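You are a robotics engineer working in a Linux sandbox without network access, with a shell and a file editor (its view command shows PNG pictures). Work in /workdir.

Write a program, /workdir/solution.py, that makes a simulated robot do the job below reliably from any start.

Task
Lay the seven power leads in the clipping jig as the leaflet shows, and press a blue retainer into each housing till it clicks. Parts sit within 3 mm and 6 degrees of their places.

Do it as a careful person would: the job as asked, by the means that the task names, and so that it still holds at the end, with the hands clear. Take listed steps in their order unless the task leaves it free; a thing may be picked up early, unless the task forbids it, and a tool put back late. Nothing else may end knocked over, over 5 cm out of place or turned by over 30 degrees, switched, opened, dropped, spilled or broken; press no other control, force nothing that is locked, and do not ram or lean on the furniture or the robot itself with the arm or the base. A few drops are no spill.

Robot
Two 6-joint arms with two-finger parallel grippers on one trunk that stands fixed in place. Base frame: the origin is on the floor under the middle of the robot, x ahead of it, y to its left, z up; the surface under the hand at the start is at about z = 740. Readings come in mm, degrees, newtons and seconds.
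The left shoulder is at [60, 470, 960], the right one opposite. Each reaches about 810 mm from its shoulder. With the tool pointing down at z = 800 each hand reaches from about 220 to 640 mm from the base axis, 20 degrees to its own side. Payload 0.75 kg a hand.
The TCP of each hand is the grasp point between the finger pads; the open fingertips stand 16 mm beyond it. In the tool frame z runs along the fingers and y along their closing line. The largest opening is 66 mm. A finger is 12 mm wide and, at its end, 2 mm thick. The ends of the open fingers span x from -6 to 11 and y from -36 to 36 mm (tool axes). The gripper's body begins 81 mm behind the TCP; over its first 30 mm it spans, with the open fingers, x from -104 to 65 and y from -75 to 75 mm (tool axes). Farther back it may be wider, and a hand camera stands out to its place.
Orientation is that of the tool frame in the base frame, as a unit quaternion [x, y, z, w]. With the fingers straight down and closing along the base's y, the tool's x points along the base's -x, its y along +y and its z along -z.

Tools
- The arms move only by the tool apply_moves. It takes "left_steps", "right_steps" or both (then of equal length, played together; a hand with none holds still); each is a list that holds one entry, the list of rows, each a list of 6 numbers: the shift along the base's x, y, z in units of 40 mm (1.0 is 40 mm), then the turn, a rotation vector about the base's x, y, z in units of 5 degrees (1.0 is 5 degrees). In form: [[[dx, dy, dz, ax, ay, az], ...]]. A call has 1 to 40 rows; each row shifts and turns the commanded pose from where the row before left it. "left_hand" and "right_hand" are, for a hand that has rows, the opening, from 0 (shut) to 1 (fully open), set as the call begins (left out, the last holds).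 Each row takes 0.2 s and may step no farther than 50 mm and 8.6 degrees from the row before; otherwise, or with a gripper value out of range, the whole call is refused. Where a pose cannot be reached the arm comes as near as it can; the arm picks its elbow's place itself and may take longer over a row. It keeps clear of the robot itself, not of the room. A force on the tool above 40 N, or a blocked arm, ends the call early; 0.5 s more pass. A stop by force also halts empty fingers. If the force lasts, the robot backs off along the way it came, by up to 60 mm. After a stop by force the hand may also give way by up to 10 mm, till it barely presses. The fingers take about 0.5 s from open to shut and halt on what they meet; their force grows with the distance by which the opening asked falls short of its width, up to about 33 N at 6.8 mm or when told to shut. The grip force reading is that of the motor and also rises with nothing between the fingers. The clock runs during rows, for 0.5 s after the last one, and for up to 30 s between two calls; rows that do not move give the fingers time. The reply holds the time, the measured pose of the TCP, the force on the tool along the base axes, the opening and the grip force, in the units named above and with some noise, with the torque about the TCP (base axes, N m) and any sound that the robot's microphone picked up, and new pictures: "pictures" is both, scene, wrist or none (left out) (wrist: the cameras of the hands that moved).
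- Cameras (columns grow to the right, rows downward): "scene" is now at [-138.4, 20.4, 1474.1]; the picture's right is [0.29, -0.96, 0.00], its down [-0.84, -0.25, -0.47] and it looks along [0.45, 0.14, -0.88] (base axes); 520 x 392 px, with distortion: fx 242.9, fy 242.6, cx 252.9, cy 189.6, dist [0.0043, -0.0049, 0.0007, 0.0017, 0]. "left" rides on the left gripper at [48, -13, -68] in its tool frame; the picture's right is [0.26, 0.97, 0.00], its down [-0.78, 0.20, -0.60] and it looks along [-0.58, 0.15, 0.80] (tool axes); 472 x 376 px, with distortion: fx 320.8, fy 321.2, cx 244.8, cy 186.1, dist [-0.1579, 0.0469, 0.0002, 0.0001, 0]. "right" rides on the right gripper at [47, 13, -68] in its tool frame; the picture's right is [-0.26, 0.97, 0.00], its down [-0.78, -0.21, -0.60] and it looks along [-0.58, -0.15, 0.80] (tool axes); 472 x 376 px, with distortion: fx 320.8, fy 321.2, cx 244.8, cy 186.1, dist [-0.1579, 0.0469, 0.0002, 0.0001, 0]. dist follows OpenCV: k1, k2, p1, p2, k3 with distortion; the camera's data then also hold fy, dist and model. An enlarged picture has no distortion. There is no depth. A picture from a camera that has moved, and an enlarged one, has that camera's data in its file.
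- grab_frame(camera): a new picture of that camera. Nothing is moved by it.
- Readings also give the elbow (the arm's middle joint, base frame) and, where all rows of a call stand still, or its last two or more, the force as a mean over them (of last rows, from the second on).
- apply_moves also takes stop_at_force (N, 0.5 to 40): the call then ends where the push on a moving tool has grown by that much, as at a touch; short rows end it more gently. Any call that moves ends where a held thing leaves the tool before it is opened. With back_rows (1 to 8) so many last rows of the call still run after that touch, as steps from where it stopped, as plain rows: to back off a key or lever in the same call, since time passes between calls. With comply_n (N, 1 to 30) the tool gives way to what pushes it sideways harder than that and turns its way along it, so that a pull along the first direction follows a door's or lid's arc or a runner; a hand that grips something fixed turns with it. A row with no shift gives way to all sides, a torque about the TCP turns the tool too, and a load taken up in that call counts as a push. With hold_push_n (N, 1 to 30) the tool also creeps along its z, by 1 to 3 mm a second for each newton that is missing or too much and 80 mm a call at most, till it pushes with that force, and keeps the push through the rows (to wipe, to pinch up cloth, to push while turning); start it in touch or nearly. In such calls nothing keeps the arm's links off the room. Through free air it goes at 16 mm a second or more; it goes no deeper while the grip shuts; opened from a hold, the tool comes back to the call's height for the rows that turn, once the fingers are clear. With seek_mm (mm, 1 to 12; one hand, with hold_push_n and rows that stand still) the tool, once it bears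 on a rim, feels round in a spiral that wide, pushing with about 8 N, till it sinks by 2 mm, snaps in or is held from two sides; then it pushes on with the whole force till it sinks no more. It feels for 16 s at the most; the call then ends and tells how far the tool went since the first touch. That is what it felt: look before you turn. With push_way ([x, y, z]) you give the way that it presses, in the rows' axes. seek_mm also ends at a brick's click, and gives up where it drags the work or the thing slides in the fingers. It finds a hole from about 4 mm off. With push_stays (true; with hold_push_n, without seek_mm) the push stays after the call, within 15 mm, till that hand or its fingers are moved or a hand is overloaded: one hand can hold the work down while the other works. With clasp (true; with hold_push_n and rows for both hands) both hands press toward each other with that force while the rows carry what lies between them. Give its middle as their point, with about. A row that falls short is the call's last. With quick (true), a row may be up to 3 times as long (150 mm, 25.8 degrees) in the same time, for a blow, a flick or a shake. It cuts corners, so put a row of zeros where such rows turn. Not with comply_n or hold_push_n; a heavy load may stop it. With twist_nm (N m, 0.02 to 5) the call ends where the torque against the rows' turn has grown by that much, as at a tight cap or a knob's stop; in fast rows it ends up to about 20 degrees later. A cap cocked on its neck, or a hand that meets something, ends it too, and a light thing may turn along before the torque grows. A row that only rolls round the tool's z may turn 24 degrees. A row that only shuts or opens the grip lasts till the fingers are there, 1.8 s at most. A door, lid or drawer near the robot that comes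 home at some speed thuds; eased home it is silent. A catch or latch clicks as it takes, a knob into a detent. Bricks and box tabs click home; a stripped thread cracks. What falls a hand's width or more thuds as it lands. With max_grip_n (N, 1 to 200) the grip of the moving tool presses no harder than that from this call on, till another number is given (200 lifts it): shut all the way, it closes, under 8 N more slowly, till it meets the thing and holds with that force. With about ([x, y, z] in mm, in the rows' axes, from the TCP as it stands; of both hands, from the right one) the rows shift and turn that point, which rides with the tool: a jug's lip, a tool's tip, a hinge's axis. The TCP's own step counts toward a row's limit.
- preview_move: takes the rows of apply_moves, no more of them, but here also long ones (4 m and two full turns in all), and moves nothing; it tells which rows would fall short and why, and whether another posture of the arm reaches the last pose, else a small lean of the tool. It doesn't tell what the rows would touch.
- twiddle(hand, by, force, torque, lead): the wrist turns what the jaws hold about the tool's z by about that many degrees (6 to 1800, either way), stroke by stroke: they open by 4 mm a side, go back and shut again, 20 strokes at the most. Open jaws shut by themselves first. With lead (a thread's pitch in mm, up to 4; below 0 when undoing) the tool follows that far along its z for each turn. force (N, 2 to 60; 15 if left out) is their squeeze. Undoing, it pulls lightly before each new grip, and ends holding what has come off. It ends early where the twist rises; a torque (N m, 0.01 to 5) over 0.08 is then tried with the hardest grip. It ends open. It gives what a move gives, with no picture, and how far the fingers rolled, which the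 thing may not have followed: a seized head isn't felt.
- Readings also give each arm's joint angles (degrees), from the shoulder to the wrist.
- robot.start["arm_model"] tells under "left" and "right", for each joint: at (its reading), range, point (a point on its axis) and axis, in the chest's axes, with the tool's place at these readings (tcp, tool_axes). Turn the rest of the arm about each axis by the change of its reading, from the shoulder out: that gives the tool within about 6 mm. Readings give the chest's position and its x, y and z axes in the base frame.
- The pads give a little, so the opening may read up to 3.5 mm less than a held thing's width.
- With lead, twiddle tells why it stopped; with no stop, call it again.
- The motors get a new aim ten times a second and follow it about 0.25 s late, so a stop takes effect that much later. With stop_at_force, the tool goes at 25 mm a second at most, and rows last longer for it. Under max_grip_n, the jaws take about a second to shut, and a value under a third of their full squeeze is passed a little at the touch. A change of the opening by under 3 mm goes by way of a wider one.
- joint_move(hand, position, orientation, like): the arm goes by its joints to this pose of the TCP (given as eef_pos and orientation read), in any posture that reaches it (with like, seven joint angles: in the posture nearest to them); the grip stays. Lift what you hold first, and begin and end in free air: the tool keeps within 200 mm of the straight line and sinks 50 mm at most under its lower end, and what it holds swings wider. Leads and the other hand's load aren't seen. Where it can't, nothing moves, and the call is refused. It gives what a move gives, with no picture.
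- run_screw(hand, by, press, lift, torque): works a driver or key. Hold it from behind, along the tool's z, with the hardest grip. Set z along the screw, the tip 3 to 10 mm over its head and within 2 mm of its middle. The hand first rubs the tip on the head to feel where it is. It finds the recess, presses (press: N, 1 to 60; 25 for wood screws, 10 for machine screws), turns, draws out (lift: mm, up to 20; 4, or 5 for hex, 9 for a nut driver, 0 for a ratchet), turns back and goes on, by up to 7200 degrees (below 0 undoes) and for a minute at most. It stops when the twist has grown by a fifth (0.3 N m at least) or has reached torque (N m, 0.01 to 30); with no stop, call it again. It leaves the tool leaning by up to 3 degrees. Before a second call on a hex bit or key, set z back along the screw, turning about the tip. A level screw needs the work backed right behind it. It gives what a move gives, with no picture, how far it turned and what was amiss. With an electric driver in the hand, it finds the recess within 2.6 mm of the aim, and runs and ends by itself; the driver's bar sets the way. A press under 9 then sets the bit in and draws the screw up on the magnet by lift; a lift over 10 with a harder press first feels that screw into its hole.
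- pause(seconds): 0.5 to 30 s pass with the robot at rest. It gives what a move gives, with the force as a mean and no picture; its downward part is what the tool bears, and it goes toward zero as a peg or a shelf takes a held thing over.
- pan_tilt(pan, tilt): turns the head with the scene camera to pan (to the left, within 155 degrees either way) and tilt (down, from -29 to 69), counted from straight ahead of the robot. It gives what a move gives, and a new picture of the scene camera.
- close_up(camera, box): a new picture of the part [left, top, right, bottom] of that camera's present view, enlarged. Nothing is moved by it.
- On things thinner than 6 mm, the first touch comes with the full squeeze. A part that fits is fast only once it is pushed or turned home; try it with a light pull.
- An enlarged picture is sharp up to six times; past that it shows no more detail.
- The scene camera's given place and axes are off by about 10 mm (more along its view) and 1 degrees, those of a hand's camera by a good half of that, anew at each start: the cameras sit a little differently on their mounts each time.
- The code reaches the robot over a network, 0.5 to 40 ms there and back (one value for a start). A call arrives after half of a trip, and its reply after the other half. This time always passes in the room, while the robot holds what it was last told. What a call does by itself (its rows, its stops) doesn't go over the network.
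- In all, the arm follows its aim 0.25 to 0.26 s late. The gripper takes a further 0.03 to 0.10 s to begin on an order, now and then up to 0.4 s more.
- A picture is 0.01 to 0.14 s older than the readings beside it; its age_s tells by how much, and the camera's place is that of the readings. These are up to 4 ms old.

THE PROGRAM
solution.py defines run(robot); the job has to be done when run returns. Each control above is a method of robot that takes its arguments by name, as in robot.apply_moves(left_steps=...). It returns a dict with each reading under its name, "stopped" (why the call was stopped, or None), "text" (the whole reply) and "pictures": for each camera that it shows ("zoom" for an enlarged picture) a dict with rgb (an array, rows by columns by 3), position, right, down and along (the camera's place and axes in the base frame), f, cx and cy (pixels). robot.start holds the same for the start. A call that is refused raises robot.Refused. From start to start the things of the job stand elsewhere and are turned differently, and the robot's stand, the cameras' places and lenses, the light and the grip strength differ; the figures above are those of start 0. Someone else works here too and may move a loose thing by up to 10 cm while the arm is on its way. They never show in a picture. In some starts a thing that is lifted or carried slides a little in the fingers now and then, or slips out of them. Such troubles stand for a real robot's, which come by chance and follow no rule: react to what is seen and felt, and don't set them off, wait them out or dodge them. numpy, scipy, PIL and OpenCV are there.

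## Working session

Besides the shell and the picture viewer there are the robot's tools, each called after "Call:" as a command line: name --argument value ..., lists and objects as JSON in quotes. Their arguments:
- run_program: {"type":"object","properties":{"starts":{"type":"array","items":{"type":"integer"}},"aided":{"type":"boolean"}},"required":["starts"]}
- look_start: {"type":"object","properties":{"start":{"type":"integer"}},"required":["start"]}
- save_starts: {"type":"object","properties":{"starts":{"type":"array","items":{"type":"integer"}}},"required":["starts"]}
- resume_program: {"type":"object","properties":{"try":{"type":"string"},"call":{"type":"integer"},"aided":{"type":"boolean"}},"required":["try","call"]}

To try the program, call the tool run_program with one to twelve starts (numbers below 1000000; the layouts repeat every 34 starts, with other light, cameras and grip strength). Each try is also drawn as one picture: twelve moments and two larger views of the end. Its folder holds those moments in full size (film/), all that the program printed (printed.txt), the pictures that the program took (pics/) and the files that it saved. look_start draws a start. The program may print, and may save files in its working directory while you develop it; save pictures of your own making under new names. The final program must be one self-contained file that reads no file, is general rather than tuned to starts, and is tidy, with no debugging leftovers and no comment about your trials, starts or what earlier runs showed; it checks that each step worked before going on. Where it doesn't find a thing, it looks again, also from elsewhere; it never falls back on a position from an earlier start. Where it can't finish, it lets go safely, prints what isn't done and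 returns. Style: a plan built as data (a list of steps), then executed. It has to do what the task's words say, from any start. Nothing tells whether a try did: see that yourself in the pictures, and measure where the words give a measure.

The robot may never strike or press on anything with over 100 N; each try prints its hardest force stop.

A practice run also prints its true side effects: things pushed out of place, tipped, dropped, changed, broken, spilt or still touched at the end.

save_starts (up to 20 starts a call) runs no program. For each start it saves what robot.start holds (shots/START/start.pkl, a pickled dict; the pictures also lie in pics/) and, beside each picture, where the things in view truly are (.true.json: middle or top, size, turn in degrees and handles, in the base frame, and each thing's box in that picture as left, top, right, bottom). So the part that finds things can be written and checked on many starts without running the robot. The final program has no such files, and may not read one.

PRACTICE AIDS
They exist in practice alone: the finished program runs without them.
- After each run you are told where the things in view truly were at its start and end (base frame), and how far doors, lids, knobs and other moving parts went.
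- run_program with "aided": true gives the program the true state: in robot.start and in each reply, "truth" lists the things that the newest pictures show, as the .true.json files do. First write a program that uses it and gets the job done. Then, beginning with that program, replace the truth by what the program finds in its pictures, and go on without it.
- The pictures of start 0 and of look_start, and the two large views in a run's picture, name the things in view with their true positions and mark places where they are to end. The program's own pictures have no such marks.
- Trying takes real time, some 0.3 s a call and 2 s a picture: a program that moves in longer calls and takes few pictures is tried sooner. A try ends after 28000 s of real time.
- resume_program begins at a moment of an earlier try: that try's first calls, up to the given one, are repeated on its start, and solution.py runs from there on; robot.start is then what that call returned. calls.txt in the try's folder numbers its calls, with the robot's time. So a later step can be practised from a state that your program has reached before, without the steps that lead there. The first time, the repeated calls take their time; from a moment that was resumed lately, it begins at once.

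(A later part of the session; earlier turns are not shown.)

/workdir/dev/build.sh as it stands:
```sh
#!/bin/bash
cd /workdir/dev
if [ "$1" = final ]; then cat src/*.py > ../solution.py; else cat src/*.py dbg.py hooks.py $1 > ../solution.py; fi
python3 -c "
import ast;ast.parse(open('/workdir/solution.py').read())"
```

```bash
cd /workdir/dev; sed -n 251,500p src/6_*.py
```

```text
        if not hand.holding:
            raise Setback(f"the fingers did not close on the {kind.name}")
        hand.glide(shift(z=CARRY_HEIGHT - thing.pose[2, 3]) @ hand.pose, pace=10)
        self.check_grip(hand)

    def check_grip(self, hand):
        """Measures how the load sits in the fingers, which hold it square and in their middle."""
        pitch = np.degrees(np.arctan2(-hand.grip[2, 0], hand.grip[0, 0]))
        hand.grip = shift(hand.grip[0, 3], 0, hand.grip[2, 3]) @ turn("y", pitch)
        picture = hand.look(self.furniture(), carry(hand.pose @ hand.grip, hand.load.shape.middle), hand.load.zoom)
        found = fit(picture, hand.load.shape, inverse(hand.eye) @ hand.grip, IN_THE_FINGERS, (5, 2))
        if not hand.holding or not found.holds(0.6):
            raise Setback(f"the {hand.load.name} is not seen in the fingers")
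        hand.grip = hand.eye @ found.pose
        return picture

    def take_bearings(self, hand):
        """Corrects a hand's pose by the jig or, where too little of that is in view, by the nearest housings."""
        housings = sorted(((shape, pose, IN_A_NEST) for shape, pose in self.furniture() if shape is HOUSING),
                          key=lambda mark: distance(mark[1], hand.pose))
        picture = hand.look(self.furniture())
        if not any(hand.observe(picture, *mark, 0.6, (5, 2)) for mark in [(JIG, np.eye(4), FIXED)] + housings[:2]):
            raise Setback(f"the {hand.side} hand's camera does not show the jig")

    def put_down(self, hand, pose):
        hand.glide(shift(z=12) @ pose @ inverse(hand.grip), pace=10)
        self.check_grip(hand)
        hand.move(shift(z=-0.5) @ pose @ inverse(hand.grip), pace=3)
        hand.relax()
        self.let_go(hand)

    @staticmethod
    def let_go(hand):
        """Opens the fingers where they are and draws them back."""
        width, hand.load = hand.load.width, None
        hand.fingers(width + 14 - 15 * abs(hand.pose[2, 1]), rows=3)       # a leaning finger opens toward the rails
        hand.glide(standoff(hand, hand.pose, 40), pace=10)

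    # ---- the steps

    def lay(self, nest):
        """Sees to it that a lead lies in a nest."""
        if self.states[nest] == EMPTY and self.strays(LEAD, nest):
            hand = self.inspect(nest)
            if self.states[nest] == EMPTY:
                with suppress(Setback):
                    self.spot(hand, self.strays(LEAD, nest)[0])
        if self.states[nest] == EMPTY:
            self.lower(nest)
        if self.states[nest] == EMPTY:
            raise Setback(f"the lead does not sit in nest {nest}")

    def lower(self, nest):
        way = self.fetch(LEAD, nest)
        hand = way.hand

        def tool(x, z):
            return shift(x, 0, z) @ way.end @ inverse(hand.grip)

        hand.glide(tool(-10, 20), pace=15)
        self.take_bearings(hand)
        self.check_grip(hand)
        hand.glide(tool(-4, 12), pace=8)
        for _ in range(4):
            hand.settle(tool(-0.6, 9), (1, 1, 1.5))
            hand.move(tool(-0.3, -1.5), pace=3)
            if (hand.pose @ hand.grip - way.end)[2, 3] < 1.5:
                break
        hand.relax()
        self.let_go(hand)
        self.examine(hand, nest, LAID)

    def clip(self, nest):
        """Sees to it that the housing in a nest has a retainer that has clicked home."""
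        if self.states[nest] == STARTED or self.states[nest] == LAID and self.strays(CLIP, nest):
            self.inspect(nest)
        if self.states[nest] == LAID:
            self.insert(nest)
        if self.states[nest] == STARTED:
            self.press(nest)
        if self.states[nest] in (LAID, STARTED):
            raise Setback(f"no retainer has clicked home in nest {nest}")

    def insert(self, nest):
        way = self.fetch(CLIP, nest)
        hand, goal = way.hand, carry(way.end, PRONGS)
        shortfall = carry(CLIP.place(nest), PRONGS)[0] - goal[0]       # a retainer that leans much is only started
        seat = shift(shortfall) @ way.end
        self.take_bearings(hand)
        self.check_grip(hand)
        hand.snapped = False
        for y, z in ((0, 0), (0, 0), (0, 0.9), (0, -0.9), (0.9, 0), (-0.9, 0)):
            hand.glide(shift(-42, 0, 4) @ seat @ inverse(hand.grip), pace=10)
            hand.glide(shift(-27, y, z) @ seat @ inverse(hand.grip), pace=4)
            self.take_bearings(hand)
            hand.observe(self.check_grip(hand), HOUSING, nest_pose(nest), IN_A_NEST, 0.6)
            if self.creep(hand, carry(hand.grip, PRONGS), goal + (0, y, z), shortfall - 11) > shortfall - 7:
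                break
        else:
            hand.glide(shift(-27, 0, 4) @ seat @ inverse(hand.grip), pace=8)
            raise Setback(f"the retainer does not enter the housing in nest {nest}")
        self.states[nest] = STARTED
        if shortfall < 1:
            self.push_home(hand)
        self.let_go(hand)
        self.examine(hand, nest, CLIPPED if hand.snapped else STARTED)

    def press(self, nest):
        """Pushes a started retainer home with the shut fingertips."""
        back = carry(nest_pose(nest) @ SEATED, HEEL + (0, 0, 1))
        hand, corner = self.nearer_hand(back), np.array([-TIP_HALF_WIDTH, 0, TIP])
        poses = [shift(*back) @ lean @ shift(*-corner) for lean in leans_toward(hand, back, 0, 35)]
        pose = min(poses[:14], key=lambda pose: hand.strain(shift(3) @ pose) + abs(heading(pose @ DOWN)) / 5)
        self.make_way(hand)
        hand.swing_to(shift(-35, 0, 30) @ pose, pose)
        hand.glide(shift(-35, 0, 30) @ pose)
        self.take_bearings(hand)
        hand.glide(shift(-35, 0, 4) @ pose, pace=8, **hand.opened(0))
        hand.glide(shift(-20) @ pose, pace=4)
        hand.snapped = False
        self.creep(hand, corner, back, -3)
        self.push_home(hand)
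        hand.move(shift(-10) @ pose, shift(-20, 0, 35) @ pose, pace=10)
        self.examine(hand, nest, CLIPPED)

    @staticmethod
    def creep(hand, point, goal, free):
        """Moves a point of the tool along x till it is at the goal or held up; tells by how much it is past it.

        It is steered back to its line as long as that is below `free`.
        """
        misses = [carry(hand.pose, point) - goal]
        for _ in range(20):
            x, y, z = misses[-1]
            held_up = len(misses) > 3 and (x < misses[-3][0] + 1.2 or max(abs(y), abs(z)) > 3)
            if x > 0.3 or hand.snapped or held_up:
                break
            steering = np.clip((-0.6 * y, -0.6 * z), -1.5, 1.5) * (x < free)
            hand.nudge((2, *steering))
            misses.append(carry(hand.pose, point) - goal)
        return misses[-1][0]

    @staticmethod
    def push_home(hand):
        """Pushes ever harder till the click."""
        slack = hand.aimed_angles()
        for force in (1.5, 3, 5, 7, 10):
            if not hand.snapped:
                hand.lean(slack, (force, 0, 0))

    def inspect(self, nest):
        """Looks closely at what a nest holds; tells which hand did."""
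        point = carry(nest_pose(nest), (5, 0, 0))
        hand = self.nearer_hand(point)
        pose = viewpoint(hand, point, 45, 0, 25)
        self.make_way(hand)
        if hand.parked or distance(hand.pose, pose) > 100:
            hand.swing_to(pose)
        hand.move(pose)
        self.examine(hand, nest, self.states[nest])
        return hand

    def examine(self, hand, nest, expected):
        """Sets a nest's state by pictures from where the hand is."""
        hand.fingers(53)
        self.take_bearings(hand)
        picture, state = hand.look(self.furniture(), carry(nest_pose(nest), (8, 0, 10)), 2), EMPTY
        seated, housing = (LEAD.locate(picture, nest_pose(nest), doubt, (5, 2)) for doubt in (IN_A_NEST, NEAR_A_NEST))
        if seated.support > housing.support - 0.04:
            housing = seated
        if housing.holds(0.68) and (np.abs(housing.change[:3]) < 2).all() and np.linalg.norm(housing.change[3:]) < 5.5:
            state = LAID
            picture.screens.append((HOUSING, housing.pose))
            retainer = fit(picture, RETAINER, housing.pose @ SEATED, IN_A_HOUSING, (5, 2))
            if retainer.holds(0.5) and retainer.change[0] > -10 and picture.is_blue(carry(retainer.pose, [(-6, 0, 8)])):
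                state = CLIPPED if expected == CLIPPED and retainer.change[0] > -1.2 else STARTED
        if min(state, STARTED) != min(expected, STARTED):
            self.loose = None
        self.states[nest] = state

    # ---- setbacks

    def recover(self):
        """Frees both hands after a setback: a held thing is put back where it came from, unless it is in place."""
        self.loose = None
        for hand in self.hands:
            if hand.holding:
                pose, origin = hand.pose @ hand.grip, self.taken[-1].pose
                if all(distance(pose, hand.load.place(nest)) > 8 for nest in NESTS):
                    with suppress(Setback):
                        hand.move(*(at_height(at, CARRY_HEIGHT) @ inverse(hand.grip) for at in (pose, origin)))
                    with suppress(Setback):
                        hand.move(at_height(hand.pose @ hand.grip, origin[2, 3]) @ inverse(hand.grip), pace=5)
                        hand.relax()
            if hand.load:
                self.let_go(hand)

    def plan(self):
        """All leads, all retainers, a last look at each nest. A step that is listed again only makes up for a lapse."""
        order = sorted(NESTS, key=lambda nest: -abs(carry(inverse(self.hands[0].base), (0, nest * NEST_PITCH, 0))[1]))
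        across = sorted(NESTS, reverse=order[-1] > order[0])
        leads, retainers = [("lay", nest) for nest in order], [("clip", nest) for nest in across]
        return 2 * leads + 2 * retainers + [("inspect", nest) for nest in across[::-1]] + leads + retainers


PREPARATION = [("survey",), ("calibrate", "right"), ("calibrate", "left")]


def execute(job, steps, attempts=4):
    """Runs each step till it works or its attempts are used up; tells whether all of them worked."""
    worked = True
    for action, *arguments in steps:
        for _ in range(attempts):
            try:
                getattr(job, action)(*arguments)
                break
            except (Setback, job.robot.Refused) as trouble:
                print(f"{action}: {trouble}")
                with suppress(Setback, job.robot.Refused):
                    job.recover()
        else:
            worked = False
    return worked


def run(robot):
    job = Job(robot)
    if execute(job, PREPARATION):
        execute(job, job.plan())
    execute(job, [("make_way", None)])
    for nest, state in job.states.items():
        if state < CLIPPED:
            print(f"not done: nest {nest + 4} from the right lacks its {'retainer' if state else 'lead and retainer'}")
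```

```bash
cd /workdir/dev; cat hooks.py; cat dbg.py; cat x_slip.py
```

```text
# ======== development hooks
import os, traceback, functools
MOVES=[];LOG=[];ROBOT=[None];NFIT=[0]
def say(*a): print('%6.1f'%(ROBOT[0].clock),*a)
NAMES={id(JIG):'jig',id(HOUSING):'hou',id(RETAINER):'ret'}
class Spy:
    def __init__(s,r): s._r=r;s.start=r.start;s.Refused=r.Refused;s.clock=0;s.n=0
    def __getattr__(s,name):
        def call(**kw):
            try: r=getattr(s._r,name)(**kw)
            except s.Refused as e:
                LOG.append((name,kw,str(e)));say('  !! refused',name,e);raise
            s.n+=1;s.clock=r.get('clock',s.clock)
            LOG.append((name,kw,dict(r,pictures={c:{k:v for k,v in d.items() if k!='rgb'} for c,d in r.get('pictures',{}).items()})))
            for k in (r if name!='preview_move' else ()):
                if k not in KEYS and k not in('stopped','pictures','truth') and 'allow' not in k and 'mean' not in k and 'times' not in k and k not in('taken','stops so far') and not k.startswith('stop'): say('  !!',k,r[k])
            if r.get('stopped'): say('  !! stopped',r['stopped'])
            return r
        return call
KEYS={'clock','text','chest position','chest axes','head pan, tilt'}|{h+'_'+k for h in SIDES for k in('eef_pos','orientation','force','torque','gripper_width','grasp_force','joint angles','elbow')}
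_fit=fit
def fit(picture,shape,prior,doubt,*a,**k):
    f=_fit(picture,shape,prior,doubt,*a,**k);NFIT[0]+=1
    say('   fit#%d'%NFIT[0],'call',ROBOT[0].n,NAMES.get(id(shape),'fingers'),'sup %.2f/%d'%(f.support,f.edges),'d',f.change,'chi %.1f'%np.sqrt(f.change@np.linalg.solve(doubt,f.change)))
    MOVES.append((NFIT[0],ROBOT[0].n,NAMES.get(id(shape),'fingers'),picture.pose,f.pose,prior,picture.grain,[(NAMES.get(id(x),1 if x is FINGERS[1] else -1),T) for x,T in picture.screens],sys._getframe(1+(sys._getframe(1).f_code.co_name=='locate')).f_code.co_name,f.support))
    if not OFFLINE or os.environ.get('DRAW'): cv2.imwrite('fit%03d.jpg'%NFIT[0],sketch(picture,[(shape,f.pose)],2 if picture.size[0]<600 else 1))
    return f
_move=Hand.move
def held(s): return ['held',difference(np.eye(4),s.pose@s.grip).round(1)] if s.load else []
def move(s,*poses,**k):
    out=_move(s,*poses,**k)
    tip=carry(s.pose,(0,0,TIP))
    say('  mv',s.side[0],'tip',tip.round(1),'err',(tip-carry(poses[-1],(0,0,TIP))).round(1),'b',s.bias.round(1),'F',np.round(s.reply[s.side+'_force']),'w',s.opening,*held(s))
    return out
Hand.move=move
_nudge=Hand.nudge
def nudge(s,step):
    _nudge(s,step);say('  nudge',np.round(step,1),'tip',carry(s.pose,(0,0,TIP)).round(1),'F',np.round(s.reply[s.side+'_force']),*held(s))
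Hand.nudge=nudge
_lean=Hand.lean
def lean(s,slack,force):
    _lean(s,slack,force);say('  lean',force[0],'tip',carry(s.pose,(0,0,TIP)).round(1),'F',np.round(s.reply[s.side+'_force']),*held(s))
Hand.lean=lean
def traced(cls,name):
    f=getattr(cls,name)
    def g(s,*a,**k):
        say(name,*[x.side if isinstance(x,Hand) else x.name if isinstance(x,Kind) else difference(np.eye(4),x).round()[[0,1,2,5]] if isinstance(x,np.ndarray) and x.shape==(4,4) else x for x in a if not isinstance(x,Picture)],'call',ROBOT[0].n)
        return f(s,*a,**k)
    setattr(cls,name,g)
for n in ('survey','calibrate','lay','clip','put_down','recover','inspect','press','insert'):
    if hasattr(Job,n): traced(Job,n)
_app=Job.approach
def approach(s,thing,way):
    say('approach',way.hand.side,thing.kind.name,difference(np.eye(4),thing.pose).round(),'cost %.1f'%way.cost,'grasp',difference(DOWN,way.grasp)[3:].round(),'skew',round(heading(way.skew)),'end',difference(np.eye(4),way.end).round(),'RELAY'*way.relay,'stretch %.0f %.0f'%(way.hand.stretch(thing.pose@way.skew@way.grasp),way.hand.stretch(way.end@way.grasp)),'call',ROBOT[0].n)
    r=_app(s,thing,way);say('   spotted',difference(np.eye(4),thing.pose),r);return r
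Job.approach=approach
_me=Job.measure
def measure(s,hand,thing,e):
    _me(s,hand,thing,e);say('   measured',difference(np.eye(4),thing.pose))
Job.measure=measure
_ex=Job.examine
def examine(s,hand,nest,expected):
    _ex(s,hand,nest,expected);say('examined',nest,s.states[nest],'' if s.states[nest]==expected else 'EXPECTED %d'%expected)
Job.examine=examine
_sight=sightings
def sightings(o,kind,*a,**k):
    r=_sight(o,kind,*a,**k);say('   sight',kind.name,*['%.2f(%.0f,%.0f,%.0f)'%(s,*T[:2,3],heading(T)) for s,T in r]);return r
_run=run;_init=Job.__init__;JOB=[None]
def init(s,r): JOB[0]=s;_init(s,r)
Job.__init__=init
OFFLINE=False
def run(robot):
    ROBOT[0]=Spy(robot)
    if not OFFLINE and robot.start.get('clock')!=0:
        ROBOT[0].start=dict(robot.pause(seconds=0.5),pictures={h:robot.grab_frame(camera=h)['pictures'][h] for h in SIDES})
    try: _run(ROBOT[0])
    except Exception: traceback.print_exc(file=sys.stdout)
    for h in JOB[0].hands: say(h.side,'errors',h.errors)
    print('='*1980)
    say('END',list(JOB[0].states.values()),'calls',ROBOT[0].n)
    if not OFFLINE: pickle.dump((ROBOT[0].start,LOG),open('log.pkl','wb'));pickle.dump(MOVES,open('fits.pkl','wb'))
import pickle, json, sys, time
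np.set_printoptions(suppress=True,precision=2,linewidth=170)
def sketch(p,items,sc=2,gamma=0.7,crop=None):
    im=((p.soft[...,::-1].clip(0,255)/255.)**gamma*255).astype(np.uint8)
    im=cv2.resize(im,None,fx=sc,fy=sc,interpolation=cv2.INTER_CUBIC)
    for (shape,T),col in zip(items,[(0,0,255),(0,200,0),(255,0,255),(0,255,255)]*19):
        for a,b in p.pixels(carry(T,p.visible_edges(shape,T))):
            f=lambda u:tuple(np.round(((u+0.5)*sc-0.5)*16).astype(int).tolist())
            cv2.line(im,f(a),f(b),col,1,cv2.LINE_AA,4)
    return im
RNG=[None];DROPS=[0]
_glide=Hand.glide
def glide(s,*poses,**k):
    if RNG[0] is None: RNG[0]=np.random.default_rng(int(abs(s.robot.start['left_eef_pos'][0])*10))
    r=RNG[0];caller=sys._getframe(1).f_code.co_name
    chance={'fetch':0.6,'insert':0.12}.get(caller,0)*(s.load is CLIP)
    if s.holding and r.random()<chance and DROPS[0]<10:
        DROPS[0]+=1
        i=r.choice([1,2,2,2]) if len(poses)>1 else 0
        a=poses[i-1] if i else s.pose
        _glide(s,*poses[:i],between(a,poses[i],r.uniform(0.15,1)),**k)
        say('!! DROP',caller,s.load.name,difference(np.eye(4),s.pose@s.grip).round())
        s.fingers(s.load.width+3,rows=3);s.fingers(0,rows=3)
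        raise Setback('slip')
    _glide(s,*poses,**k)
Hand.glide=glide
```

View /workdir/start0/pics/000_scene.png

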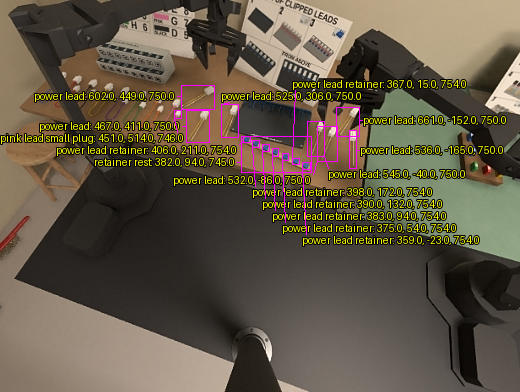

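```bash
cd /workdir/dev; cp -r src src_v6; ./build.sh; wc -l ../solution.py
```

```text
1585 ../solution.py
```

Call:
run_program --starts '[68,69,70,71,72,73,74,75,77,78,79,80]'

```text
start 68: the program ran to its end; ended at 646 s after 590 calls; force stops 0; side effects: none; picture: runs/028_start68/film.png
truly, at the start (base frame, mm): power lead middle [525.0, 306.0, 750.0], turned -87.0 degrees; power lead middle [467.0, 411.0, 750.0], turned -92.0 degrees; power lead middle [602.0, 449.0, 750.0], turned -121.0 degrees; power lead middle [545.0, -40.0, 750.0], turned -95.0 degrees; power lead middle [532.0, -86.0, 750.0], turned -99.0 degrees; power lead middle [661.0, -152.0, 750.0], turned -108.0 degrees; power lead middle [536.0, -165.0, 750.0], turned -83.0 degrees; power lead retainer middle [406.0, 211.0, 754.0], turned -98.0 degrees; power lead retainer middle [398.0, 172.0, 754.0], turned -102.0 degrees; power lead retainer middle [390.0, 132.0, 754.0], turned -99.0 degrees; power lead retainer middle [383.0, 94.0, 754.0], turned -101.0 degrees; power lead retainer middle [375.0, 54.0, 754.0], turned -99.0 degrees; power lead retainer middle [367.0, 15.0, 754.0], turned -100.0 degrees; power lead retainer middle [359.0, -23.0, 754.0], turned -107.0 degrees; retainer rest middle [382.0, 94.0, 745.0], turned -101.0 degrees
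truly, at the end (base frame, mm): power lead middle [577.0, 185.0, 758.0], turned -90.0 degrees; power lead middle [577.0, 225.0, 758.0], turned -90.0 degrees; power lead middle [577.0, 266.0, 758.0], turned -90.0 degrees; power lead middle [577.0, 145.0, 758.0], turned -90.0 degrees; power lead middle [577.0, 105.0, 758.0], turned -90.0 degrees; power lead middle [577.0, 65.0, 758.0], turned -89.0 degrees; power lead middle [576.0, 26.0, 758.0], turned -91.0 degrees; power lead retainer middle [572.0, 185.0, 759.0], turned -90.0 degrees; power lead retainer middle [572.0, 145.0, 759.0], turned -90.0 degrees; power lead retainer middle [572.0, 105.0, 759.0], turned -90.0 degrees; power lead retainer middle [572.0, 65.0, 758.0], turned -89.0 degrees; power lead retainer middle [571.0, 26.0, 759.0], turned -91.0 degrees; pink test lead middle [398.0, 532.0, 743.0]; pink lead small plug middle [451.0, 514.0, 746.0], turned -90.0 degrees; orange test lead middle [398.0, 611.0, 743.0]; pink lead large plug middle [500.0, 544.0, 747.0], turned -90.0 degrees
40.9 clip 3 call 588
 643.5   mv l tip [ -69.6 -106.    80.6] err [ 0.5 -0.4  0.6] b [-0.8  0.2 -0.6] F [ 2. -1. -5.] w 52.8
 645.8 left errors [-11.46   3.05  -0.26  -0.05   0.02  -0.22  -0.6    0.13  -0.19   2.86   1.95   2.74  -0.06   0.12   0.29  -0.05   3.51   0.47   0.06   0.09   0.09   0.21]
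 645.8 right errors [-13.56  12.93  -0.02  -0.01  -0.01  -0.64   0.38   0.11   0.06  -3.27   0.61   0.85   0.1   -0.02   0.29   0.01   3.07   1.11   0.17   0.23  -0.21   0.07]
============================================================================================================================================================================================================================================================================================================================================================================================================================================================================================================================================================================================================================================================================================================================================================================================================================================================================================================================================================================================================================================================================================================================================================================================================================================================================================================================================================================================================================================================================================================================================================================================================================================================================================================================================================================================================================================================================================================================================================================================================================================================
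 645.8 END [3, 3, 3, 3, 3, 3, 3] calls 590

start 69: the program ran to its end; ended at 602 s after 537 calls; force stops 0; side effects: none; picture: runs/028_start69/film.png
truly, at the start (base frame, mm): power lead middle [444.0, 288.0, 750.0], turned -99.0 degrees; power lead middle [461.0, 339.0, 750.0], turned -87.0 degrees; power lead middle [636.0, 344.0, 750.0], turned -56.0 degrees; power lead middle [403.0, -67.0, 750.0], turned -80.0 degrees; power lead middle [340.0, -149.0, 750.0], turned -70.0 degrees; power lead middle [565.0, -214.0, 750.0], turned -54.0 degrees; power lead middle [482.0, -231.0, 750.0], turned -91.0 degrees; power lead retainer middle [254.0, 288.0, 754.0], turned -79.0 degrees; power lead retainer middle [259.0, 249.0, 754.0], turned -83.0 degrees; power lead retainer middle [264.0, 209.0, 754.0], turned -80.0 degrees; power lead retainer middle [269.0, 170.0, 754.0], turned -82.0 degrees; power lead retainer middle [275.0, 130.0, 754.0], turned -80.0 degrees; power lead retainer middle [280.0, 90.0, 754.0], turned -81.0 degrees; power lead retainer middle [285.0, 52.0, 754.0], turned -89.0 degrees; retainer rest middle [269.0, 170.0, 745.0], turned -83.0 degrees; pink lead small plug middle [351.0, 464.0, 746.0], turned -90.0 degrees
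truly, at the end (base frame, mm): power lead middle [477.0, 135.0, 758.0], turned -90.0 degrees; power lead middle [477.0, 175.0, 758.0], turned -90.0 degrees; power lead middle [477.0, 215.0, 758.0], turned -90.0 degrees; power lead middle [477.0, 95.0, 758.0], turned -90.0 degrees; power lead middle [477.0, 55.0, 758.0], turned -90.0 degrees; power lead middle [477.0, 15.0, 758.0], turned -90.0 degrees; power lead middle [476.0, -25.0, 758.0], turned -90.0 degrees; power lead retainer middle [472.0, 175.0, 758.0], turned -90.0 degrees; power lead retainer middle [472.0, 135.0, 758.0], turned -90.0 degrees; power lead retainer middle [472.0, 95.0, 759.0], turned -90.0 degrees; power lead retainer middle [472.0, 55.0, 758.0], turned -90.0 degrees; power lead retainer middle [472.0, 15.0, 758.0], turned -90.0 degrees; power lead retainer middle [472.0, -25.0, 758.0], turned -90.0 degrees; pink lead small plug middle [351.0, 464.0, 746.0], turned -90.0 degrees; pink test lead middle [298.0, 482.0, 743.0]; orange lead small plug middle [351.0, 543.0, 746.0], turned -90.0 degrees
535
 597.9 clip 3 call 535
 600.4   mv r tip [ -72.2 -130.8   80.1] err [ 0.7 -0.3  0.1] b [0. 0. 0.] F [ 1.  1. -6.] w 53.0
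 602.2 left errors [-31.79   4.95  -0.18  -0.06   0.05   0.05  -0.79  -0.09  -0.15   0.73  -1.25   0.02  -0.13   0.05   0.02   0.14   3.43   0.95   1.01  -0.17   0.1    0.01]
 602.2 right errors [-30.62   5.35  -0.06  -0.01  -0.02  -0.66   0.73   0.56  -0.48  -3.21   0.92  -0.89  -0.11   0.11  -0.01   0.38   2.46   0.42   0.7    0.03  -0.43  -0.06]
============================================================================================================================================================================================================================================================================================================================================================================================================================================================================================================================================================================================================================================================================================================================================================================================================================================================================================================================================================================================================================================================================================================================================================================================================================================================================================================================================================================================================================================================================================================================================================================================================================================================================================================================================================================================================================================================================================================================================================================================================================================================
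 602.2 END [3, 3, 3, 3, 3, 3, 3] calls 537

start 70: the program ran to its end; ended at 34 s after 38 calls; force stops 0; side effects: none; picture: runs/028_start70/film.png
truly, at the start (base frame, mm): power lead middle [578.0, 318.0, 750.0], turned -119.0 degrees; power lead middle [514.0, 395.0, 750.0], turned -92.0 degrees; power lead middle [588.0, 467.0, 750.0], turned -119.0 degrees; power lead middle [443.0, -28.0, 750.0], turned -92.0 degrees; power lead middle [431.0, -100.0, 750.0], turned -61.0 degrees; power lead middle [626.0, -155.0, 750.0], turned -98.0 degrees; power lead middle [612.0, -91.0, 750.0], turned -97.0 degrees; power lead retainer middle [324.0, 328.0, 754.0], turned -77.0 degrees; power lead retainer middle [330.0, 289.0, 754.0], turned -82.0 degrees; power lead retainer middle [336.0, 249.0, 754.0], turned -78.0 degrees; power lead retainer middle [342.0, 210.0, 754.0], turned -81.0 degrees; power lead retainer middle [349.0, 170.0, 754.0], turned -78.0 degrees; power lead retainer middle [355.0, 130.0, 754.0], turned -79.0 degrees; power lead retainer middle [361.0, 92.0, 754.0], turned -87.0 degrees; retainer rest middle [342.0, 210.0, 745.0], turned -81.0 degrees; pink lead small plug middle [401.0, 514.0, 746.0], turned -90.0 degrees
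truly, at the end (base frame, mm): power lead middle [578.0, 318.0, 750.0], turned -119.0 degrees; power lead middle [514.0, 395.0, 750.0], turned -92.0 degrees; power lead middle [588.0, 467.0, 750.0], turned -119.0 degrees; power lead middle [443.0, -28.0, 750.0], turned -92.0 degrees; power lead middle [431.0, -100.0, 750.0], turned -61.0 degrees; power lead middle [626.0, -155.0, 750.0], turned -98.0 degrees; power lead middle [612.0, -91.0, 750.0], turned -97.0 degrees; power lead retainer middle [324.0, 328.0, 754.0], turned -77.0 degrees; power lead retainer middle [330.0, 289.0, 754.0], turned -82.0 degrees; power lead retainer middle [336.0, 249.0, 754.0], turned -78.0 degrees; power lead retainer middle [342.0, 210.0, 754.0], turned -81.0 degrees; power lead retainer middle [349.0, 170.0, 754.0], turned -78.0 degrees; power lead retainer middle [355.0, 130.0, 754.0], turned -79.0 degrees; pink test lead middle [348.0, 532.0, 743.0]; pink lead small plug middle [401.0, 514.0, 746.0], turned -90.0 degrees; orange lead small plug middle [401.0, 593.0, 746.0], turned -90.0 degrees
right lacks its lead and retainer
not done: nest 5 from the right lacks its lead and retainer
not done: nest 6 from the right lacks its lead and retainer
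not done: nest 7 from the right lacks its lead and retainer
  34.3 left errors [0. 0. 0. 0. 0. 0. 0. 0. 0. 0. 0. 0. 0. 0. 0. 0. 0. 0. 0. 0. 0. 0.]
  34.3 right errors [-18.76   7.15  -0.03  -0.01  -0.02  -0.6    0.4    0.09   0.08  -2.94  -1.27  -0.93   0.05  -0.01   0.25   0.11   2.62   0.68   0.35   0.19  -0.48  -0.07]
============================================================================================================================================================================================================================================================================================================================================================================================================================================================================================================================================================================================================================================================================================================================================================================================================================================================================================================================================================================================================================================================================================================================================================================================================================================================================================================================================================================================================================================================================================================================================================================================================================================================================================================================================================================================================================================================================================================================================================================================================================================================
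  34.3 END [0, 0, 0, 0, 0, 0, 0] calls 38

start 71: the program ran to its end; ended at 589 s after 544 calls; force stops 0; side effects: none; picture: runs/028_start71/film.png
truly, at the start (base frame, mm): power lead middle [539.0, 333.0, 750.0], turned -102.0 degrees; power lead middle [369.0, 397.0, 750.0], turned -86.0 degrees; power lead middle [582.0, 453.0, 750.0], turned -82.0 degrees; power lead middle [431.0, -31.0, 750.0], turned -103.0 degrees; power lead middle [345.0, -113.0, 750.0], turned -59.0 degrees; power lead middle [476.0, -92.0, 750.0], turned -109.0 degrees; power lead middle [526.0, -183.0, 750.0], turned -83.0 degrees; power lead retainer middle [289.0, 214.0, 754.0], turned -94.0 degrees; power lead retainer middle [284.0, 175.0, 754.0], turned -98.0 degrees; power lead retainer middle [279.0, 135.0, 754.0], turned -95.0 degrees; power lead retainer middle [274.0, 95.0, 754.0], turned -97.0 degrees; power lead retainer middle [268.0, 55.0, 754.0], turned -95.0 degrees; power lead retainer middle [263.0, 16.0, 754.0], turned -96.0 degrees; power lead retainer middle [258.0, -22.0, 754.0], turned -103.0 degrees; retainer rest middle [273.0, 95.0, 745.0], turned -97.0 degrees; leaflet middle [695.0, 89.0, 873.0], turned -88.0 degrees
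truly, at the end (base frame, mm): power lead middle [477.0, 185.0, 758.0], turned -91.0 degrees; power lead middle [477.0, 225.0, 758.0], turned -90.0 degrees; power lead middle [477.0, 265.0, 758.0], turned -90.0 degrees; power lead middle [477.0, 145.0, 758.0], turned -90.0 degrees; power lead middle [477.0, 65.0, 758.0], turned -91.0 degrees; power lead middle [477.0, 105.0, 758.0], turned -90.0 degrees; power lead middle [477.0, 25.0, 758.0], turned -90.0 degrees; power lead retainer middle [472.0, 25.0, 759.0], turned -90.0 degrees; power lead retainer middle [472.0, 185.0, 758.0], turned -91.0 degrees; power lead retainer middle [472.0, 145.0, 758.0], turned -90.0 degrees; power lead retainer middle [472.0, 105.0, 758.0], turned -90.0 degrees; power lead retainer middle [472.0, 65.0, 758.0], turned -91.0 degrees; pink lead small plug middle [351.0, 514.0, 746.0], turned -90.0 degrees; pink test lead middle [298.0, 532.0, 743.0]; pink lead large plug middle [400.0, 544.0, 747.0], turned -90.0 degrees; orange lead small plug middle [351.0, 593.0, 746.0], turned -90.0 degrees
.6 clip 1 call 542
 584.6 clip 2 call 542
 584.6 clip 3 call 542
 587.0   mv l tip [ -68.4 -113.    82.7] err [ 0.5 -2.3  2.7] b [-0.2 -0.1  0. ] F [ 4. -6. -4.] w 52.9
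 589.0 left errors [ 1.21  6.62 -0.19 -0.1   0.05  0.48  0.95 -0.22  0.18 -3.21  1.34 -4.29 -0.04 -0.03  0.24  0.12  3.28  0.3  -0.24  0.14  0.29 -0.34]
 589.0 right errors [-9.9   3.86  0.25 -0.01 -0.01 -0.24  0.36 -0.25  0.36 -0.62 -2.55  0.02  0.08  0.03  0.2  -0.09  0.82 -0.14  1.35  0.09 -0.4   0.01]
============================================================================================================================================================================================================================================================================================================================================================================================================================================================================================================================================================================================================================================================================================================================================================================================================================================================================================================================================================================================================================================================================================================================================================================================================================================================================================================================================================================================================================================================================================================================================================================================================================================================================================================================================================================================================================================================================================================================================================================================================================================================
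 589.0 END [3, 3, 3, 3, 3, 3, 3] calls 544

start 72: the program ran to its end; ended at 613 s after 557 calls; force stops 0; side effects: none; picture: runs/028_start72/film.png
truly, at the start (base frame, mm): power lead middle [602.0, 354.0, 750.0], turned -71.0 degrees; power lead middle [492.0, 364.0, 750.0], turned -73.0 degrees; power lead middle [628.0, 455.0, 750.0], turned -101.0 degrees; power lead middle [521.0, -32.0, 750.0], turned -89.0 degrees; power lead middle [411.0, -93.0, 750.0], turned -108.0 degrees; power lead middle [647.0, -72.0, 750.0], turned -95.0 degrees; power lead middle [413.0, -163.0, 750.0], turned -69.0 degrees; power lead retainer middle [346.0, 221.0, 754.0], turned -96.0 degrees; power lead retainer middle [339.0, 182.0, 754.0], turned -101.0 degrees; power lead retainer middle [332.0, 142.0, 754.0], turned -97.0 degrees; power lead retainer middle [326.0, 103.0, 754.0], turned -100.0 degrees; power lead retainer middle [319.0, 63.0, 754.0], turned -97.0 degrees; power lead retainer middle [312.0, 24.0, 754.0], turned -98.0 degrees; power lead retainer middle [305.0, -14.0, 754.0], turned -106.0 degrees; retainer rest middle [325.0, 103.0, 745.0], turned -100.0 degrees; pink lead small plug middle [401.0, 514.0, 746.0], turned -90.0 degrees
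truly, at the end (base frame, mm): power lead middle [527.0, 185.0, 758.0], turned -90.0 degrees; power lead middle [527.0, 225.0, 758.0], turned -90.0 degrees; power lead middle [527.0, 265.0, 758.0], turned -90.0 degrees; power lead middle [527.0, 145.0, 758.0], turned -90.0 degrees; power lead middle [527.0, 65.0, 758.0], turned -90.0 degrees; power lead middle [527.0, 105.0, 758.0], turned -90.0 degrees; power lead middle [526.0, 25.0, 758.0], turned -90.0 degrees; power lead retainer middle [522.0, 185.0, 759.0], turned -90.0 degrees; power lead retainer middle [522.0, 145.0, 759.0], turned -90.0 degrees; power lead retainer middle [522.0, 105.0, 759.0], turned -90.0 degrees; power lead retainer middle [522.0, 65.0, 759.0], turned -90.0 degrees; power lead retainer middle [521.0, 25.0, 759.0], turned -90.0 degrees; pink test lead middle [348.0, 532.0, 743.0]; pink lead small plug middle [401.0, 514.0, 746.0], turned -90.0 degrees; orange lead small plug middle [401.0, 593.0, 746.0], turned -90.0 degrees; pink lead large plug middle [450.0, 544.0, 747.0], turned -90.0 degrees
5
 608.2 clip 1 call 555
 608.2 clip 2 call 555
 608.2 clip 3 call 555
 610.5   mv l tip [ -76.8 -107.8   81.3] err [0.1 0.1 1.3] b [0.  0.6 0.3] F [ 2. -1. -4.] w 52.8
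 612.6 left errors [-7.51 -0.39  0.24 -0.02 -0.    0.23  0.08 -0.    0.03 -1.33 -1.14 -0.24 -0.01  0.01 -0.13  0.06  3.64  0.8  -0.23 -0.11  0.08 -0.03]
 612.6 right errors [ 4.68 -1.66  0.35  0.    0.02 -0.28 -0.74 -0.35  0.75  1.73  3.49  0.67 -0.03  0.01  0.19 -0.08  1.17 -0.02  1.35 -0.11  0.32  0.05]
============================================================================================================================================================================================================================================================================================================================================================================================================================================================================================================================================================================================================================================================================================================================================================================================================================================================================================================================================================================================================================================================================================================================================================================================================================================================================================================================================================================================================================================================================================================================================================================================================================================================================================================================================================================================================================================================================================================================================================================================================================================================
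 612.6 END [3, 3, 3, 3, 3, 3, 3] calls 557

start 73: the program ran to its end; ended at 678 s after 619 calls; force stops 0; side effects: none; picture: runs/028_start73/film.png
truly, at the start (base frame, mm): power lead middle [445.0, 333.0, 750.0], turned -90.0 degrees; power lead middle [393.0, 411.0, 750.0], turned -57.0 degrees; power lead middle [511.0, 403.0, 750.0], turned -80.0 degrees; power lead middle [473.0, -34.0, 750.0], turned -99.0 degrees; power lead middle [575.0, -44.0, 750.0], turned -66.0 degrees; power lead middle [659.0, -88.0, 750.0], turned -64.0 degrees; power lead middle [452.0, -160.0, 750.0], turned -91.0 degrees; power lead retainer middle [311.0, 197.0, 754.0], turned -85.0 degrees; power lead retainer middle [312.0, 158.0, 754.0], turned -89.0 degrees; power lead retainer middle [313.0, 117.0, 754.0], turned -85.0 degrees; power lead retainer middle [314.0, 78.0, 754.0], turned -88.0 degrees; power lead retainer middle [315.0, 37.0, 754.0], turned -85.0 degrees; power lead retainer middle [317.0, -3.0, 754.0], turned -86.0 degrees; power lead retainer middle [318.0, -41.0, 754.0], turned -94.0 degrees; retainer rest middle [314.0, 78.0, 745.0], turned -88.0 degrees; pink lead small plug middle [401.0, 514.0, 746.0], turned -90.0 degrees
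truly, at the end (base frame, mm): power lead middle [527.0, 185.0, 758.0], turned -90.0 degrees; power lead middle [526.0, 265.0, 758.0], turned -91.0 degrees; power lead middle [527.0, 225.0, 758.0], turned -90.0 degrees; power lead middle [527.0, 145.0, 758.0], turned -90.0 degrees; power lead middle [527.0, 105.0, 758.0], turned -90.0 degrees; power lead middle [526.0, 65.0, 758.0], turned -91.0 degrees; power lead middle [526.0, 25.0, 759.0], turned -90.0 degrees; power lead retainer middle [522.0, 145.0, 758.0], turned -90.0 degrees; power lead retainer middle [522.0, 105.0, 759.0], turned -90.0 degrees; power lead retainer middle [521.0, 66.0, 759.0], turned -91.0 degrees; power lead retainer middle [521.0, 25.0, 759.0], turned -90.0 degrees; pink test lead middle [348.0, 532.0, 743.0]; pink lead small plug middle [401.0, 514.0, 746.0], turned -90.0 degrees; orange lead small plug middle [401.0, 593.0, 746.0], turned -90.0 degrees; pink lead large plug middle [450.0, 544.0, 747.0], turned -90.0 degrees; orange test lead middle [348.0, 611.0, 743.0]
.6 clip 1 call 617
 673.6 clip 2 call 617
 673.6 clip 3 call 617
 676.0   mv l tip [ -62.2 -106.7   79.7] err [-0.6 -1.3 -0.3] b [ 0.4 -0.2  0.9] F [ 2. -1. -4.] w 53.1
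 678.1 left errors [ 3.85 -1.03 -0.04  0.02 -0.04 -0.17 -0.12 -0.02  0.15 -0.18 -0.71  5.18 -0.05 -0.06  0.08  0.24  3.54 -0.05 -0.42 -0.23 -0.23  0.39]
 678.1 right errors [-0.87 -6.88 -0.64 -0.05 -0.12 -0.8  -1.56  0.2  -0.22  0.86  1.03 -2.49 -0.11  0.01  0.55 -1.89  1.6   3.83  3.03  1.4  -1.36 -0.24]
============================================================================================================================================================================================================================================================================================================================================================================================================================================================================================================================================================================================================================================================================================================================================================================================================================================================================================================================================================================================================================================================================================================================================================================================================================================================================================================================================================================================================================================================================================================================================================================================================================================================================================================================================================================================================================================================================================================================================================================================================================================================
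 678.1 END [3, 3, 3, 3, 3, 3, 3] calls 619

start 74: the program ran to its end; ended at 626 s after 575 calls; force stops 0; side effects: none; picture: runs/028_start74/film.png
truly, at the start (base frame, mm): power lead middle [546.0, 207.0, 750.0], turned -92.0 degrees; power lead middle [381.0, 318.0, 750.0], turned -110.0 degrees; power lead middle [571.0, 335.0, 750.0], turned -114.0 degrees; power lead middle [500.0, -122.0, 750.0], turned -68.0 degrees; power lead middle [449.0, -199.0, 750.0], turned -77.0 degrees; power lead middle [588.0, -196.0, 750.0], turned -75.0 degrees; power lead middle [461.0, -275.0, 750.0], turned -89.0 degrees; power lead retainer middle [331.0, 90.0, 754.0], turned -95.0 degrees; power lead retainer middle [325.0, 51.0, 754.0], turned -100.0 degrees; power lead retainer middle [319.0, 11.0, 754.0], turned -96.0 degrees; power lead retainer middle [313.0, -28.0, 754.0], turned -99.0 degrees; power lead retainer middle [307.0, -68.0, 754.0], turned -96.0 degrees; power lead retainer middle [301.0, -107.0, 754.0], turned -97.0 degrees; power lead retainer middle [295.0, -146.0, 754.0], turned -105.0 degrees; retainer rest middle [313.0, -28.0, 745.0], turned -99.0 degrees; pink lead small plug middle [401.0, 414.0, 746.0], turned -90.0 degrees
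truly, at the end (base frame, mm): power lead middle [526.0, 85.0, 758.0], turned -93.0 degrees; power lead middle [527.0, 125.0, 758.0], turned -90.0 degrees; power lead middle [526.0, 165.0, 758.0], turned -90.0 degrees; power lead middle [527.0, 45.0, 758.0], turned -90.0 degrees; power lead middle [527.0, 5.0, 758.0], turned -90.0 degrees; power lead middle [527.0, -35.0, 758.0], turned -90.0 degrees; power lead middle [526.0, -75.0, 758.0], turned -89.0 degrees; power lead retainer middle [522.0, 165.0, 759.0], turned -90.0 degrees; power lead retainer middle [522.0, 125.0, 759.0], turned -90.0 degrees; power lead retainer middle [522.0, 85.0, 758.0], turned -93.0 degrees; power lead retainer middle [522.0, 45.0, 759.0], turned -90.0 degrees; power lead retainer middle [522.0, 5.0, 759.0], turned -90.0 degrees; power lead retainer middle [522.0, -35.0, 758.0], turned -90.0 degrees; power lead retainer middle [521.0, -75.0, 759.0], turned -89.0 degrees; orange test lead middle [348.0, 511.0, 743.0]; pink test lead middle [348.0, 432.0, 743.0]
3
 622.2 clip 1 call 573
 622.2 clip 2 call 573
 622.2 clip 3 call 573
 624.6   mv r tip [ -70.3 -133.4   80.1] err [-0.2 -0.4  0.1] b [0. 0. 0.] F [-0. -0. -5.] w 53.1
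 626.4 left errors [18.06 -0.42 -0.6  -0.03 -0.   -0.14  0.57  0.26 -0.42 -0.92  3.4   2.42  0.   -0.   -0.11 -0.08  3.29  0.84 -0.17 -0.09 -0.13  0.16]
 626.4 right errors [ 2.35 -1.97 -0.4   0.01 -0.01  0.08 -0.11  0.27 -0.83  0.64 -0.57 -3.22  0.03  0.05  0.11  0.44  1.09  1.89  2.43 -0.07 -0.07 -0.23]
============================================================================================================================================================================================================================================================================================================================================================================================================================================================================================================================================================================================================================================================================================================================================================================================================================================================================================================================================================================================================================================================================================================================================================================================================================================================================================================================================================================================================================================================================================================================================================================================================================================================================================================================================================================================================================================================================================================================================================================================================================================================
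 626.4 END [3, 3, 3, 3, 3, 3, 3] calls 575

start 75: the program ran to its end; ended at 685 s after 642 calls; force stops 0; side effects: none; picture: runs/028_start75/film.png
truly, at the start (base frame, mm): power lead middle [574.0, 158.0, 750.0], turned -127.0 degrees; power lead middle [609.0, 232.0, 750.0], turned -102.0 degrees; power lead middle [528.0, 313.0, 750.0], turned -73.0 degrees; power lead middle [582.0, -191.0, 750.0], turned -104.0 degrees; power lead middle [413.0, -205.0, 750.0], turned -103.0 degrees; power lead middle [661.0, -264.0, 750.0], turned -85.0 degrees; power lead middle [396.0, -290.0, 750.0], turned -94.0 degrees; power lead retainer middle [310.0, 196.0, 754.0], turned -90.0 degrees; power lead retainer middle [308.0, 157.0, 754.0], turned -95.0 degrees; power lead retainer middle [305.0, 117.0, 754.0], turned -91.0 degrees; power lead retainer middle [302.0, 77.0, 754.0], turned -94.0 degrees; power lead retainer middle [299.0, 37.0, 754.0], turned -91.0 degrees; power lead retainer middle [297.0, -3.0, 754.0], turned -92.0 degrees; power lead retainer middle [294.0, -41.0, 754.0], turned -100.0 degrees; retainer rest middle [302.0, 77.0, 745.0], turned -94.0 degrees; pink lead small plug middle [401.0, 364.0, 746.0], turned -90.0 degrees
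truly, at the end (base frame, mm): power lead middle [527.0, 35.0, 758.0], turned -90.0 degrees; power lead middle [527.0, 75.0, 765.0], turned -89.0 degrees; power lead middle [527.0, 115.0, 758.0], turned -90.0 degrees; power lead middle [527.0, -5.0, 758.0], turned -90.0 degrees; power lead middle [527.0, -45.0, 758.0], turned -90.0 degrees; power lead middle [527.0, -85.0, 758.0], turned -90.0 degrees; power lead middle [526.0, -125.0, 758.0], turned -89.0 degrees; power lead retainer middle [522.0, 115.0, 758.0], turned -90.0 degrees; power lead retainer middle [522.0, 75.0, 764.0], turned -89.0 degrees; power lead retainer middle [522.0, 35.0, 758.0], turned -90.0 degrees; power lead retainer middle [522.0, -5.0, 759.0], turned -90.0 degrees; power lead retainer middle [522.0, -45.0, 758.0], turned -90.0 degrees; orange test lead middle [348.0, 461.0, 743.0]; green test lead middle [348.0, 540.0, 743.0]; orange lead small plug middle [401.0, 443.0, 746.0], turned -90.0 degrees; green lead small plug middle [401.0, 522.0, 746.0], turned -90.0 degrees
8   mv l tip [-61.6  80.   80.9] err [ 0.5 -0.6  0.9] b [-0.4  0.3 -0.2] F [ 2. -1. -4.] w 33.8
not done: nest 6 from the right lacks its retainer
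 684.7 left errors [-16.93   9.7   -0.66  -0.08   0.05   0.38   0.26  -0.16  -0.31  -1.9   -1.71   1.34   0.01  -0.02  -0.04   0.21   2.97   0.7   -0.37   0.38   0.18   0.11]
 684.7 right errors [-5.22 -0.2  -0.18 -0.   -0.02 -0.32 -0.36 -0.06  0.13  2.74  0.98 -0.17 -0.03  0.03 -0.06  0.08  1.23  0.69  0.21  0.2   0.06 -0.  ]
============================================================================================================================================================================================================================================================================================================================================================================================================================================================================================================================================================================================================================================================================================================================================================================================================================================================================================================================================================================================================================================================================================================================================================================================================================================================================================================================================================================================================================================================================================================================================================================================================================================================================================================================================================================================================================================================================================================================================================================================================================================================
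 684.7 END [3, 3, 3, 3, 3, 1, 3] calls 642

start 77: the program ran to its end; ended at 623 s after 577 calls; force stops 0; side effects: none; picture: runs/028_start77/film.png
truly, at the start (base frame, mm): power lead middle [386.0, 337.0, 750.0], turned -88.0 degrees; power lead middle [379.0, 394.0, 750.0], turned -118.0 degrees; power lead middle [581.0, 321.0, 750.0], turned -85.0 degrees; power lead middle [420.0, -40.0, 750.0], turned -71.0 degrees; power lead middle [420.0, -99.0, 750.0], turned -72.0 degrees; power lead middle [606.0, -111.0, 750.0], turned -94.0 degrees; power lead middle [465.0, -167.0, 750.0], turned -88.0 degrees; power lead retainer middle [294.0, 227.0, 754.0], turned -92.0 degrees; power lead retainer middle [290.0, 188.0, 754.0], turned -96.0 degrees; power lead retainer middle [286.0, 148.0, 754.0], turned -93.0 degrees; power lead retainer middle [283.0, 109.0, 754.0], turned -95.0 degrees; power lead retainer middle [279.0, 68.0, 754.0], turned -93.0 degrees; power lead retainer middle [275.0, 29.0, 754.0], turned -94.0 degrees; power lead retainer middle [271.0, -10.0, 754.0], turned -102.0 degrees; retainer rest middle [282.0, 109.0, 745.0], turned -96.0 degrees; pink lead small plug middle [351.0, 514.0, 746.0], turned -90.0 degrees
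truly, at the end (base frame, mm): power lead middle [477.0, 225.0, 758.0], turned -90.0 degrees; power lead middle [477.0, 265.0, 758.0], turned -90.0 degrees; power lead middle [477.0, 185.0, 758.0], turned -90.0 degrees; power lead middle [477.0, 145.0, 758.0], turned -90.0 degrees; power lead middle [477.0, 105.0, 758.0], turned -90.0 degrees; power lead middle [477.0, 65.0, 758.0], turned -90.0 degrees; power lead middle [477.0, 25.0, 758.0], turned -90.0 degrees; power lead retainer middle [472.0, 145.0, 758.0], turned -90.0 degrees; power lead retainer middle [472.0, 105.0, 758.0], turned -90.0 degrees; power lead retainer middle [472.0, 65.0, 758.0], turned -90.0 degrees; power lead retainer middle [472.0, 25.0, 759.0], turned -90.0 degrees; pink lead small plug middle [351.0, 514.0, 746.0], turned -90.0 degrees; pink test lead middle [298.0, 532.0, 743.0]; pink lead large plug middle [400.0, 544.0, 747.0], turned -90.0 degrees; orange lead small plug middle [351.0, 593.0, 746.0], turned -90.0 degrees; orange test lead middle [298.0, 611.0, 743.0]
 619.1 clip 2 call 575
 619.1 clip 3 call 575
 621.6   mv l tip [ -78.6 -116.1   79.6] err [-0.2 -1.3 -0.4] b [0.3 0.5 0.1] F [ 1. -0. -5.] w 52.8
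 623.5 left errors [-19.19   2.47   0.14   0.06  -0.06   0.6    0.4    0.31  -0.04   0.57  -0.53   1.67  -0.01  -0.     0.23   0.02   3.17   0.68  -1.14   0.01  -0.4    0.13]
 623.5 right errors [-9.9   3.41  0.38 -0.01 -0.01  0.05  0.75 -0.07  0.69 -1.04 -0.87 -3.28  0.   -0.02  0.24 -0.35  0.69  0.63  1.21  0.18 -0.41 -0.23]
============================================================================================================================================================================================================================================================================================================================================================================================================================================================================================================================================================================================================================================================================================================================================================================================================================================================================================================================================================================================================================================================================================================================================================================================================================================================================================================================================================================================================================================================================================================================================================================================================================================================================================================================================================================================================================================================================================================================================================================================================================================================
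 623.5 END [3, 3, 3, 3, 3, 3, 3] calls 577

start 78: the program ran to its end; ended at 631 s after 574 calls; force stops 0; side effects: none; picture: runs/028_start78/film.png
truly, at the start (base frame, mm): power lead middle [531.0, 235.0, 750.0], turned -81.0 degrees; power lead middle [630.0, 282.0, 750.0], turned -77.0 degrees; power lead middle [536.0, 349.0, 750.0], turned -100.0 degrees; power lead middle [606.0, -141.0, 750.0], turned -73.0 degrees; power lead middle [480.0, -210.0, 750.0], turned -65.0 degrees; power lead middle [634.0, -214.0, 750.0], turned -81.0 degrees; power lead middle [551.0, -276.0, 750.0], turned -89.0 degrees; power lead retainer middle [367.0, 208.0, 754.0], turned -85.0 degrees; power lead retainer middle [368.0, 169.0, 754.0], turned -89.0 degrees; power lead retainer middle [370.0, 128.0, 754.0], turned -85.0 degrees; power lead retainer middle [371.0, 89.0, 754.0], turned -88.0 degrees; power lead retainer middle [372.0, 49.0, 754.0], turned -85.0 degrees; power lead retainer middle [374.0, 9.0, 754.0], turned -86.0 degrees; power lead retainer middle [375.0, -30.0, 754.0], turned -94.0 degrees; retainer rest middle [370.0, 89.0, 745.0], turned -88.0 degrees; pink lead small plug middle [451.0, 414.0, 746.0], turned -90.0 degrees
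truly, at the end (base frame, mm): power lead middle [577.0, 85.0, 758.0], turned -90.0 degrees; power lead middle [577.0, 125.0, 758.0], turned -90.0 degrees; power lead middle [577.0, 165.0, 758.0], turned -90.0 degrees; power lead middle [577.0, 45.0, 758.0], turned -90.0 degrees; power lead middle [577.0, 5.0, 758.0], turned -91.0 degrees; power lead middle [577.0, -75.0, 758.0], turned -90.0 degrees; power lead middle [577.0, -35.0, 758.0], turned -90.0 degrees; power lead retainer middle [572.0, 125.0, 758.0], turned -90.0 degrees; power lead retainer middle [572.0, 85.0, 758.0], turned -90.0 degrees; power lead retainer middle [572.0, 45.0, 758.0], turned -90.0 degrees; power lead retainer middle [572.0, 5.0, 759.0], turned -91.0 degrees; power lead retainer middle [572.0, -35.0, 759.0], turned -90.0 degrees; power lead retainer middle [572.0, -75.0, 758.0], turned -90.0 degrees; orange test lead middle [398.0, 511.0, 743.0]; pink test lead middle [398.0, 432.0, 743.0]; orange lead small plug middle [451.0, 493.0, 746.0], turned -90.0 degrees
72
 626.3 clip 2 call 572
 626.3 clip 3 call 572
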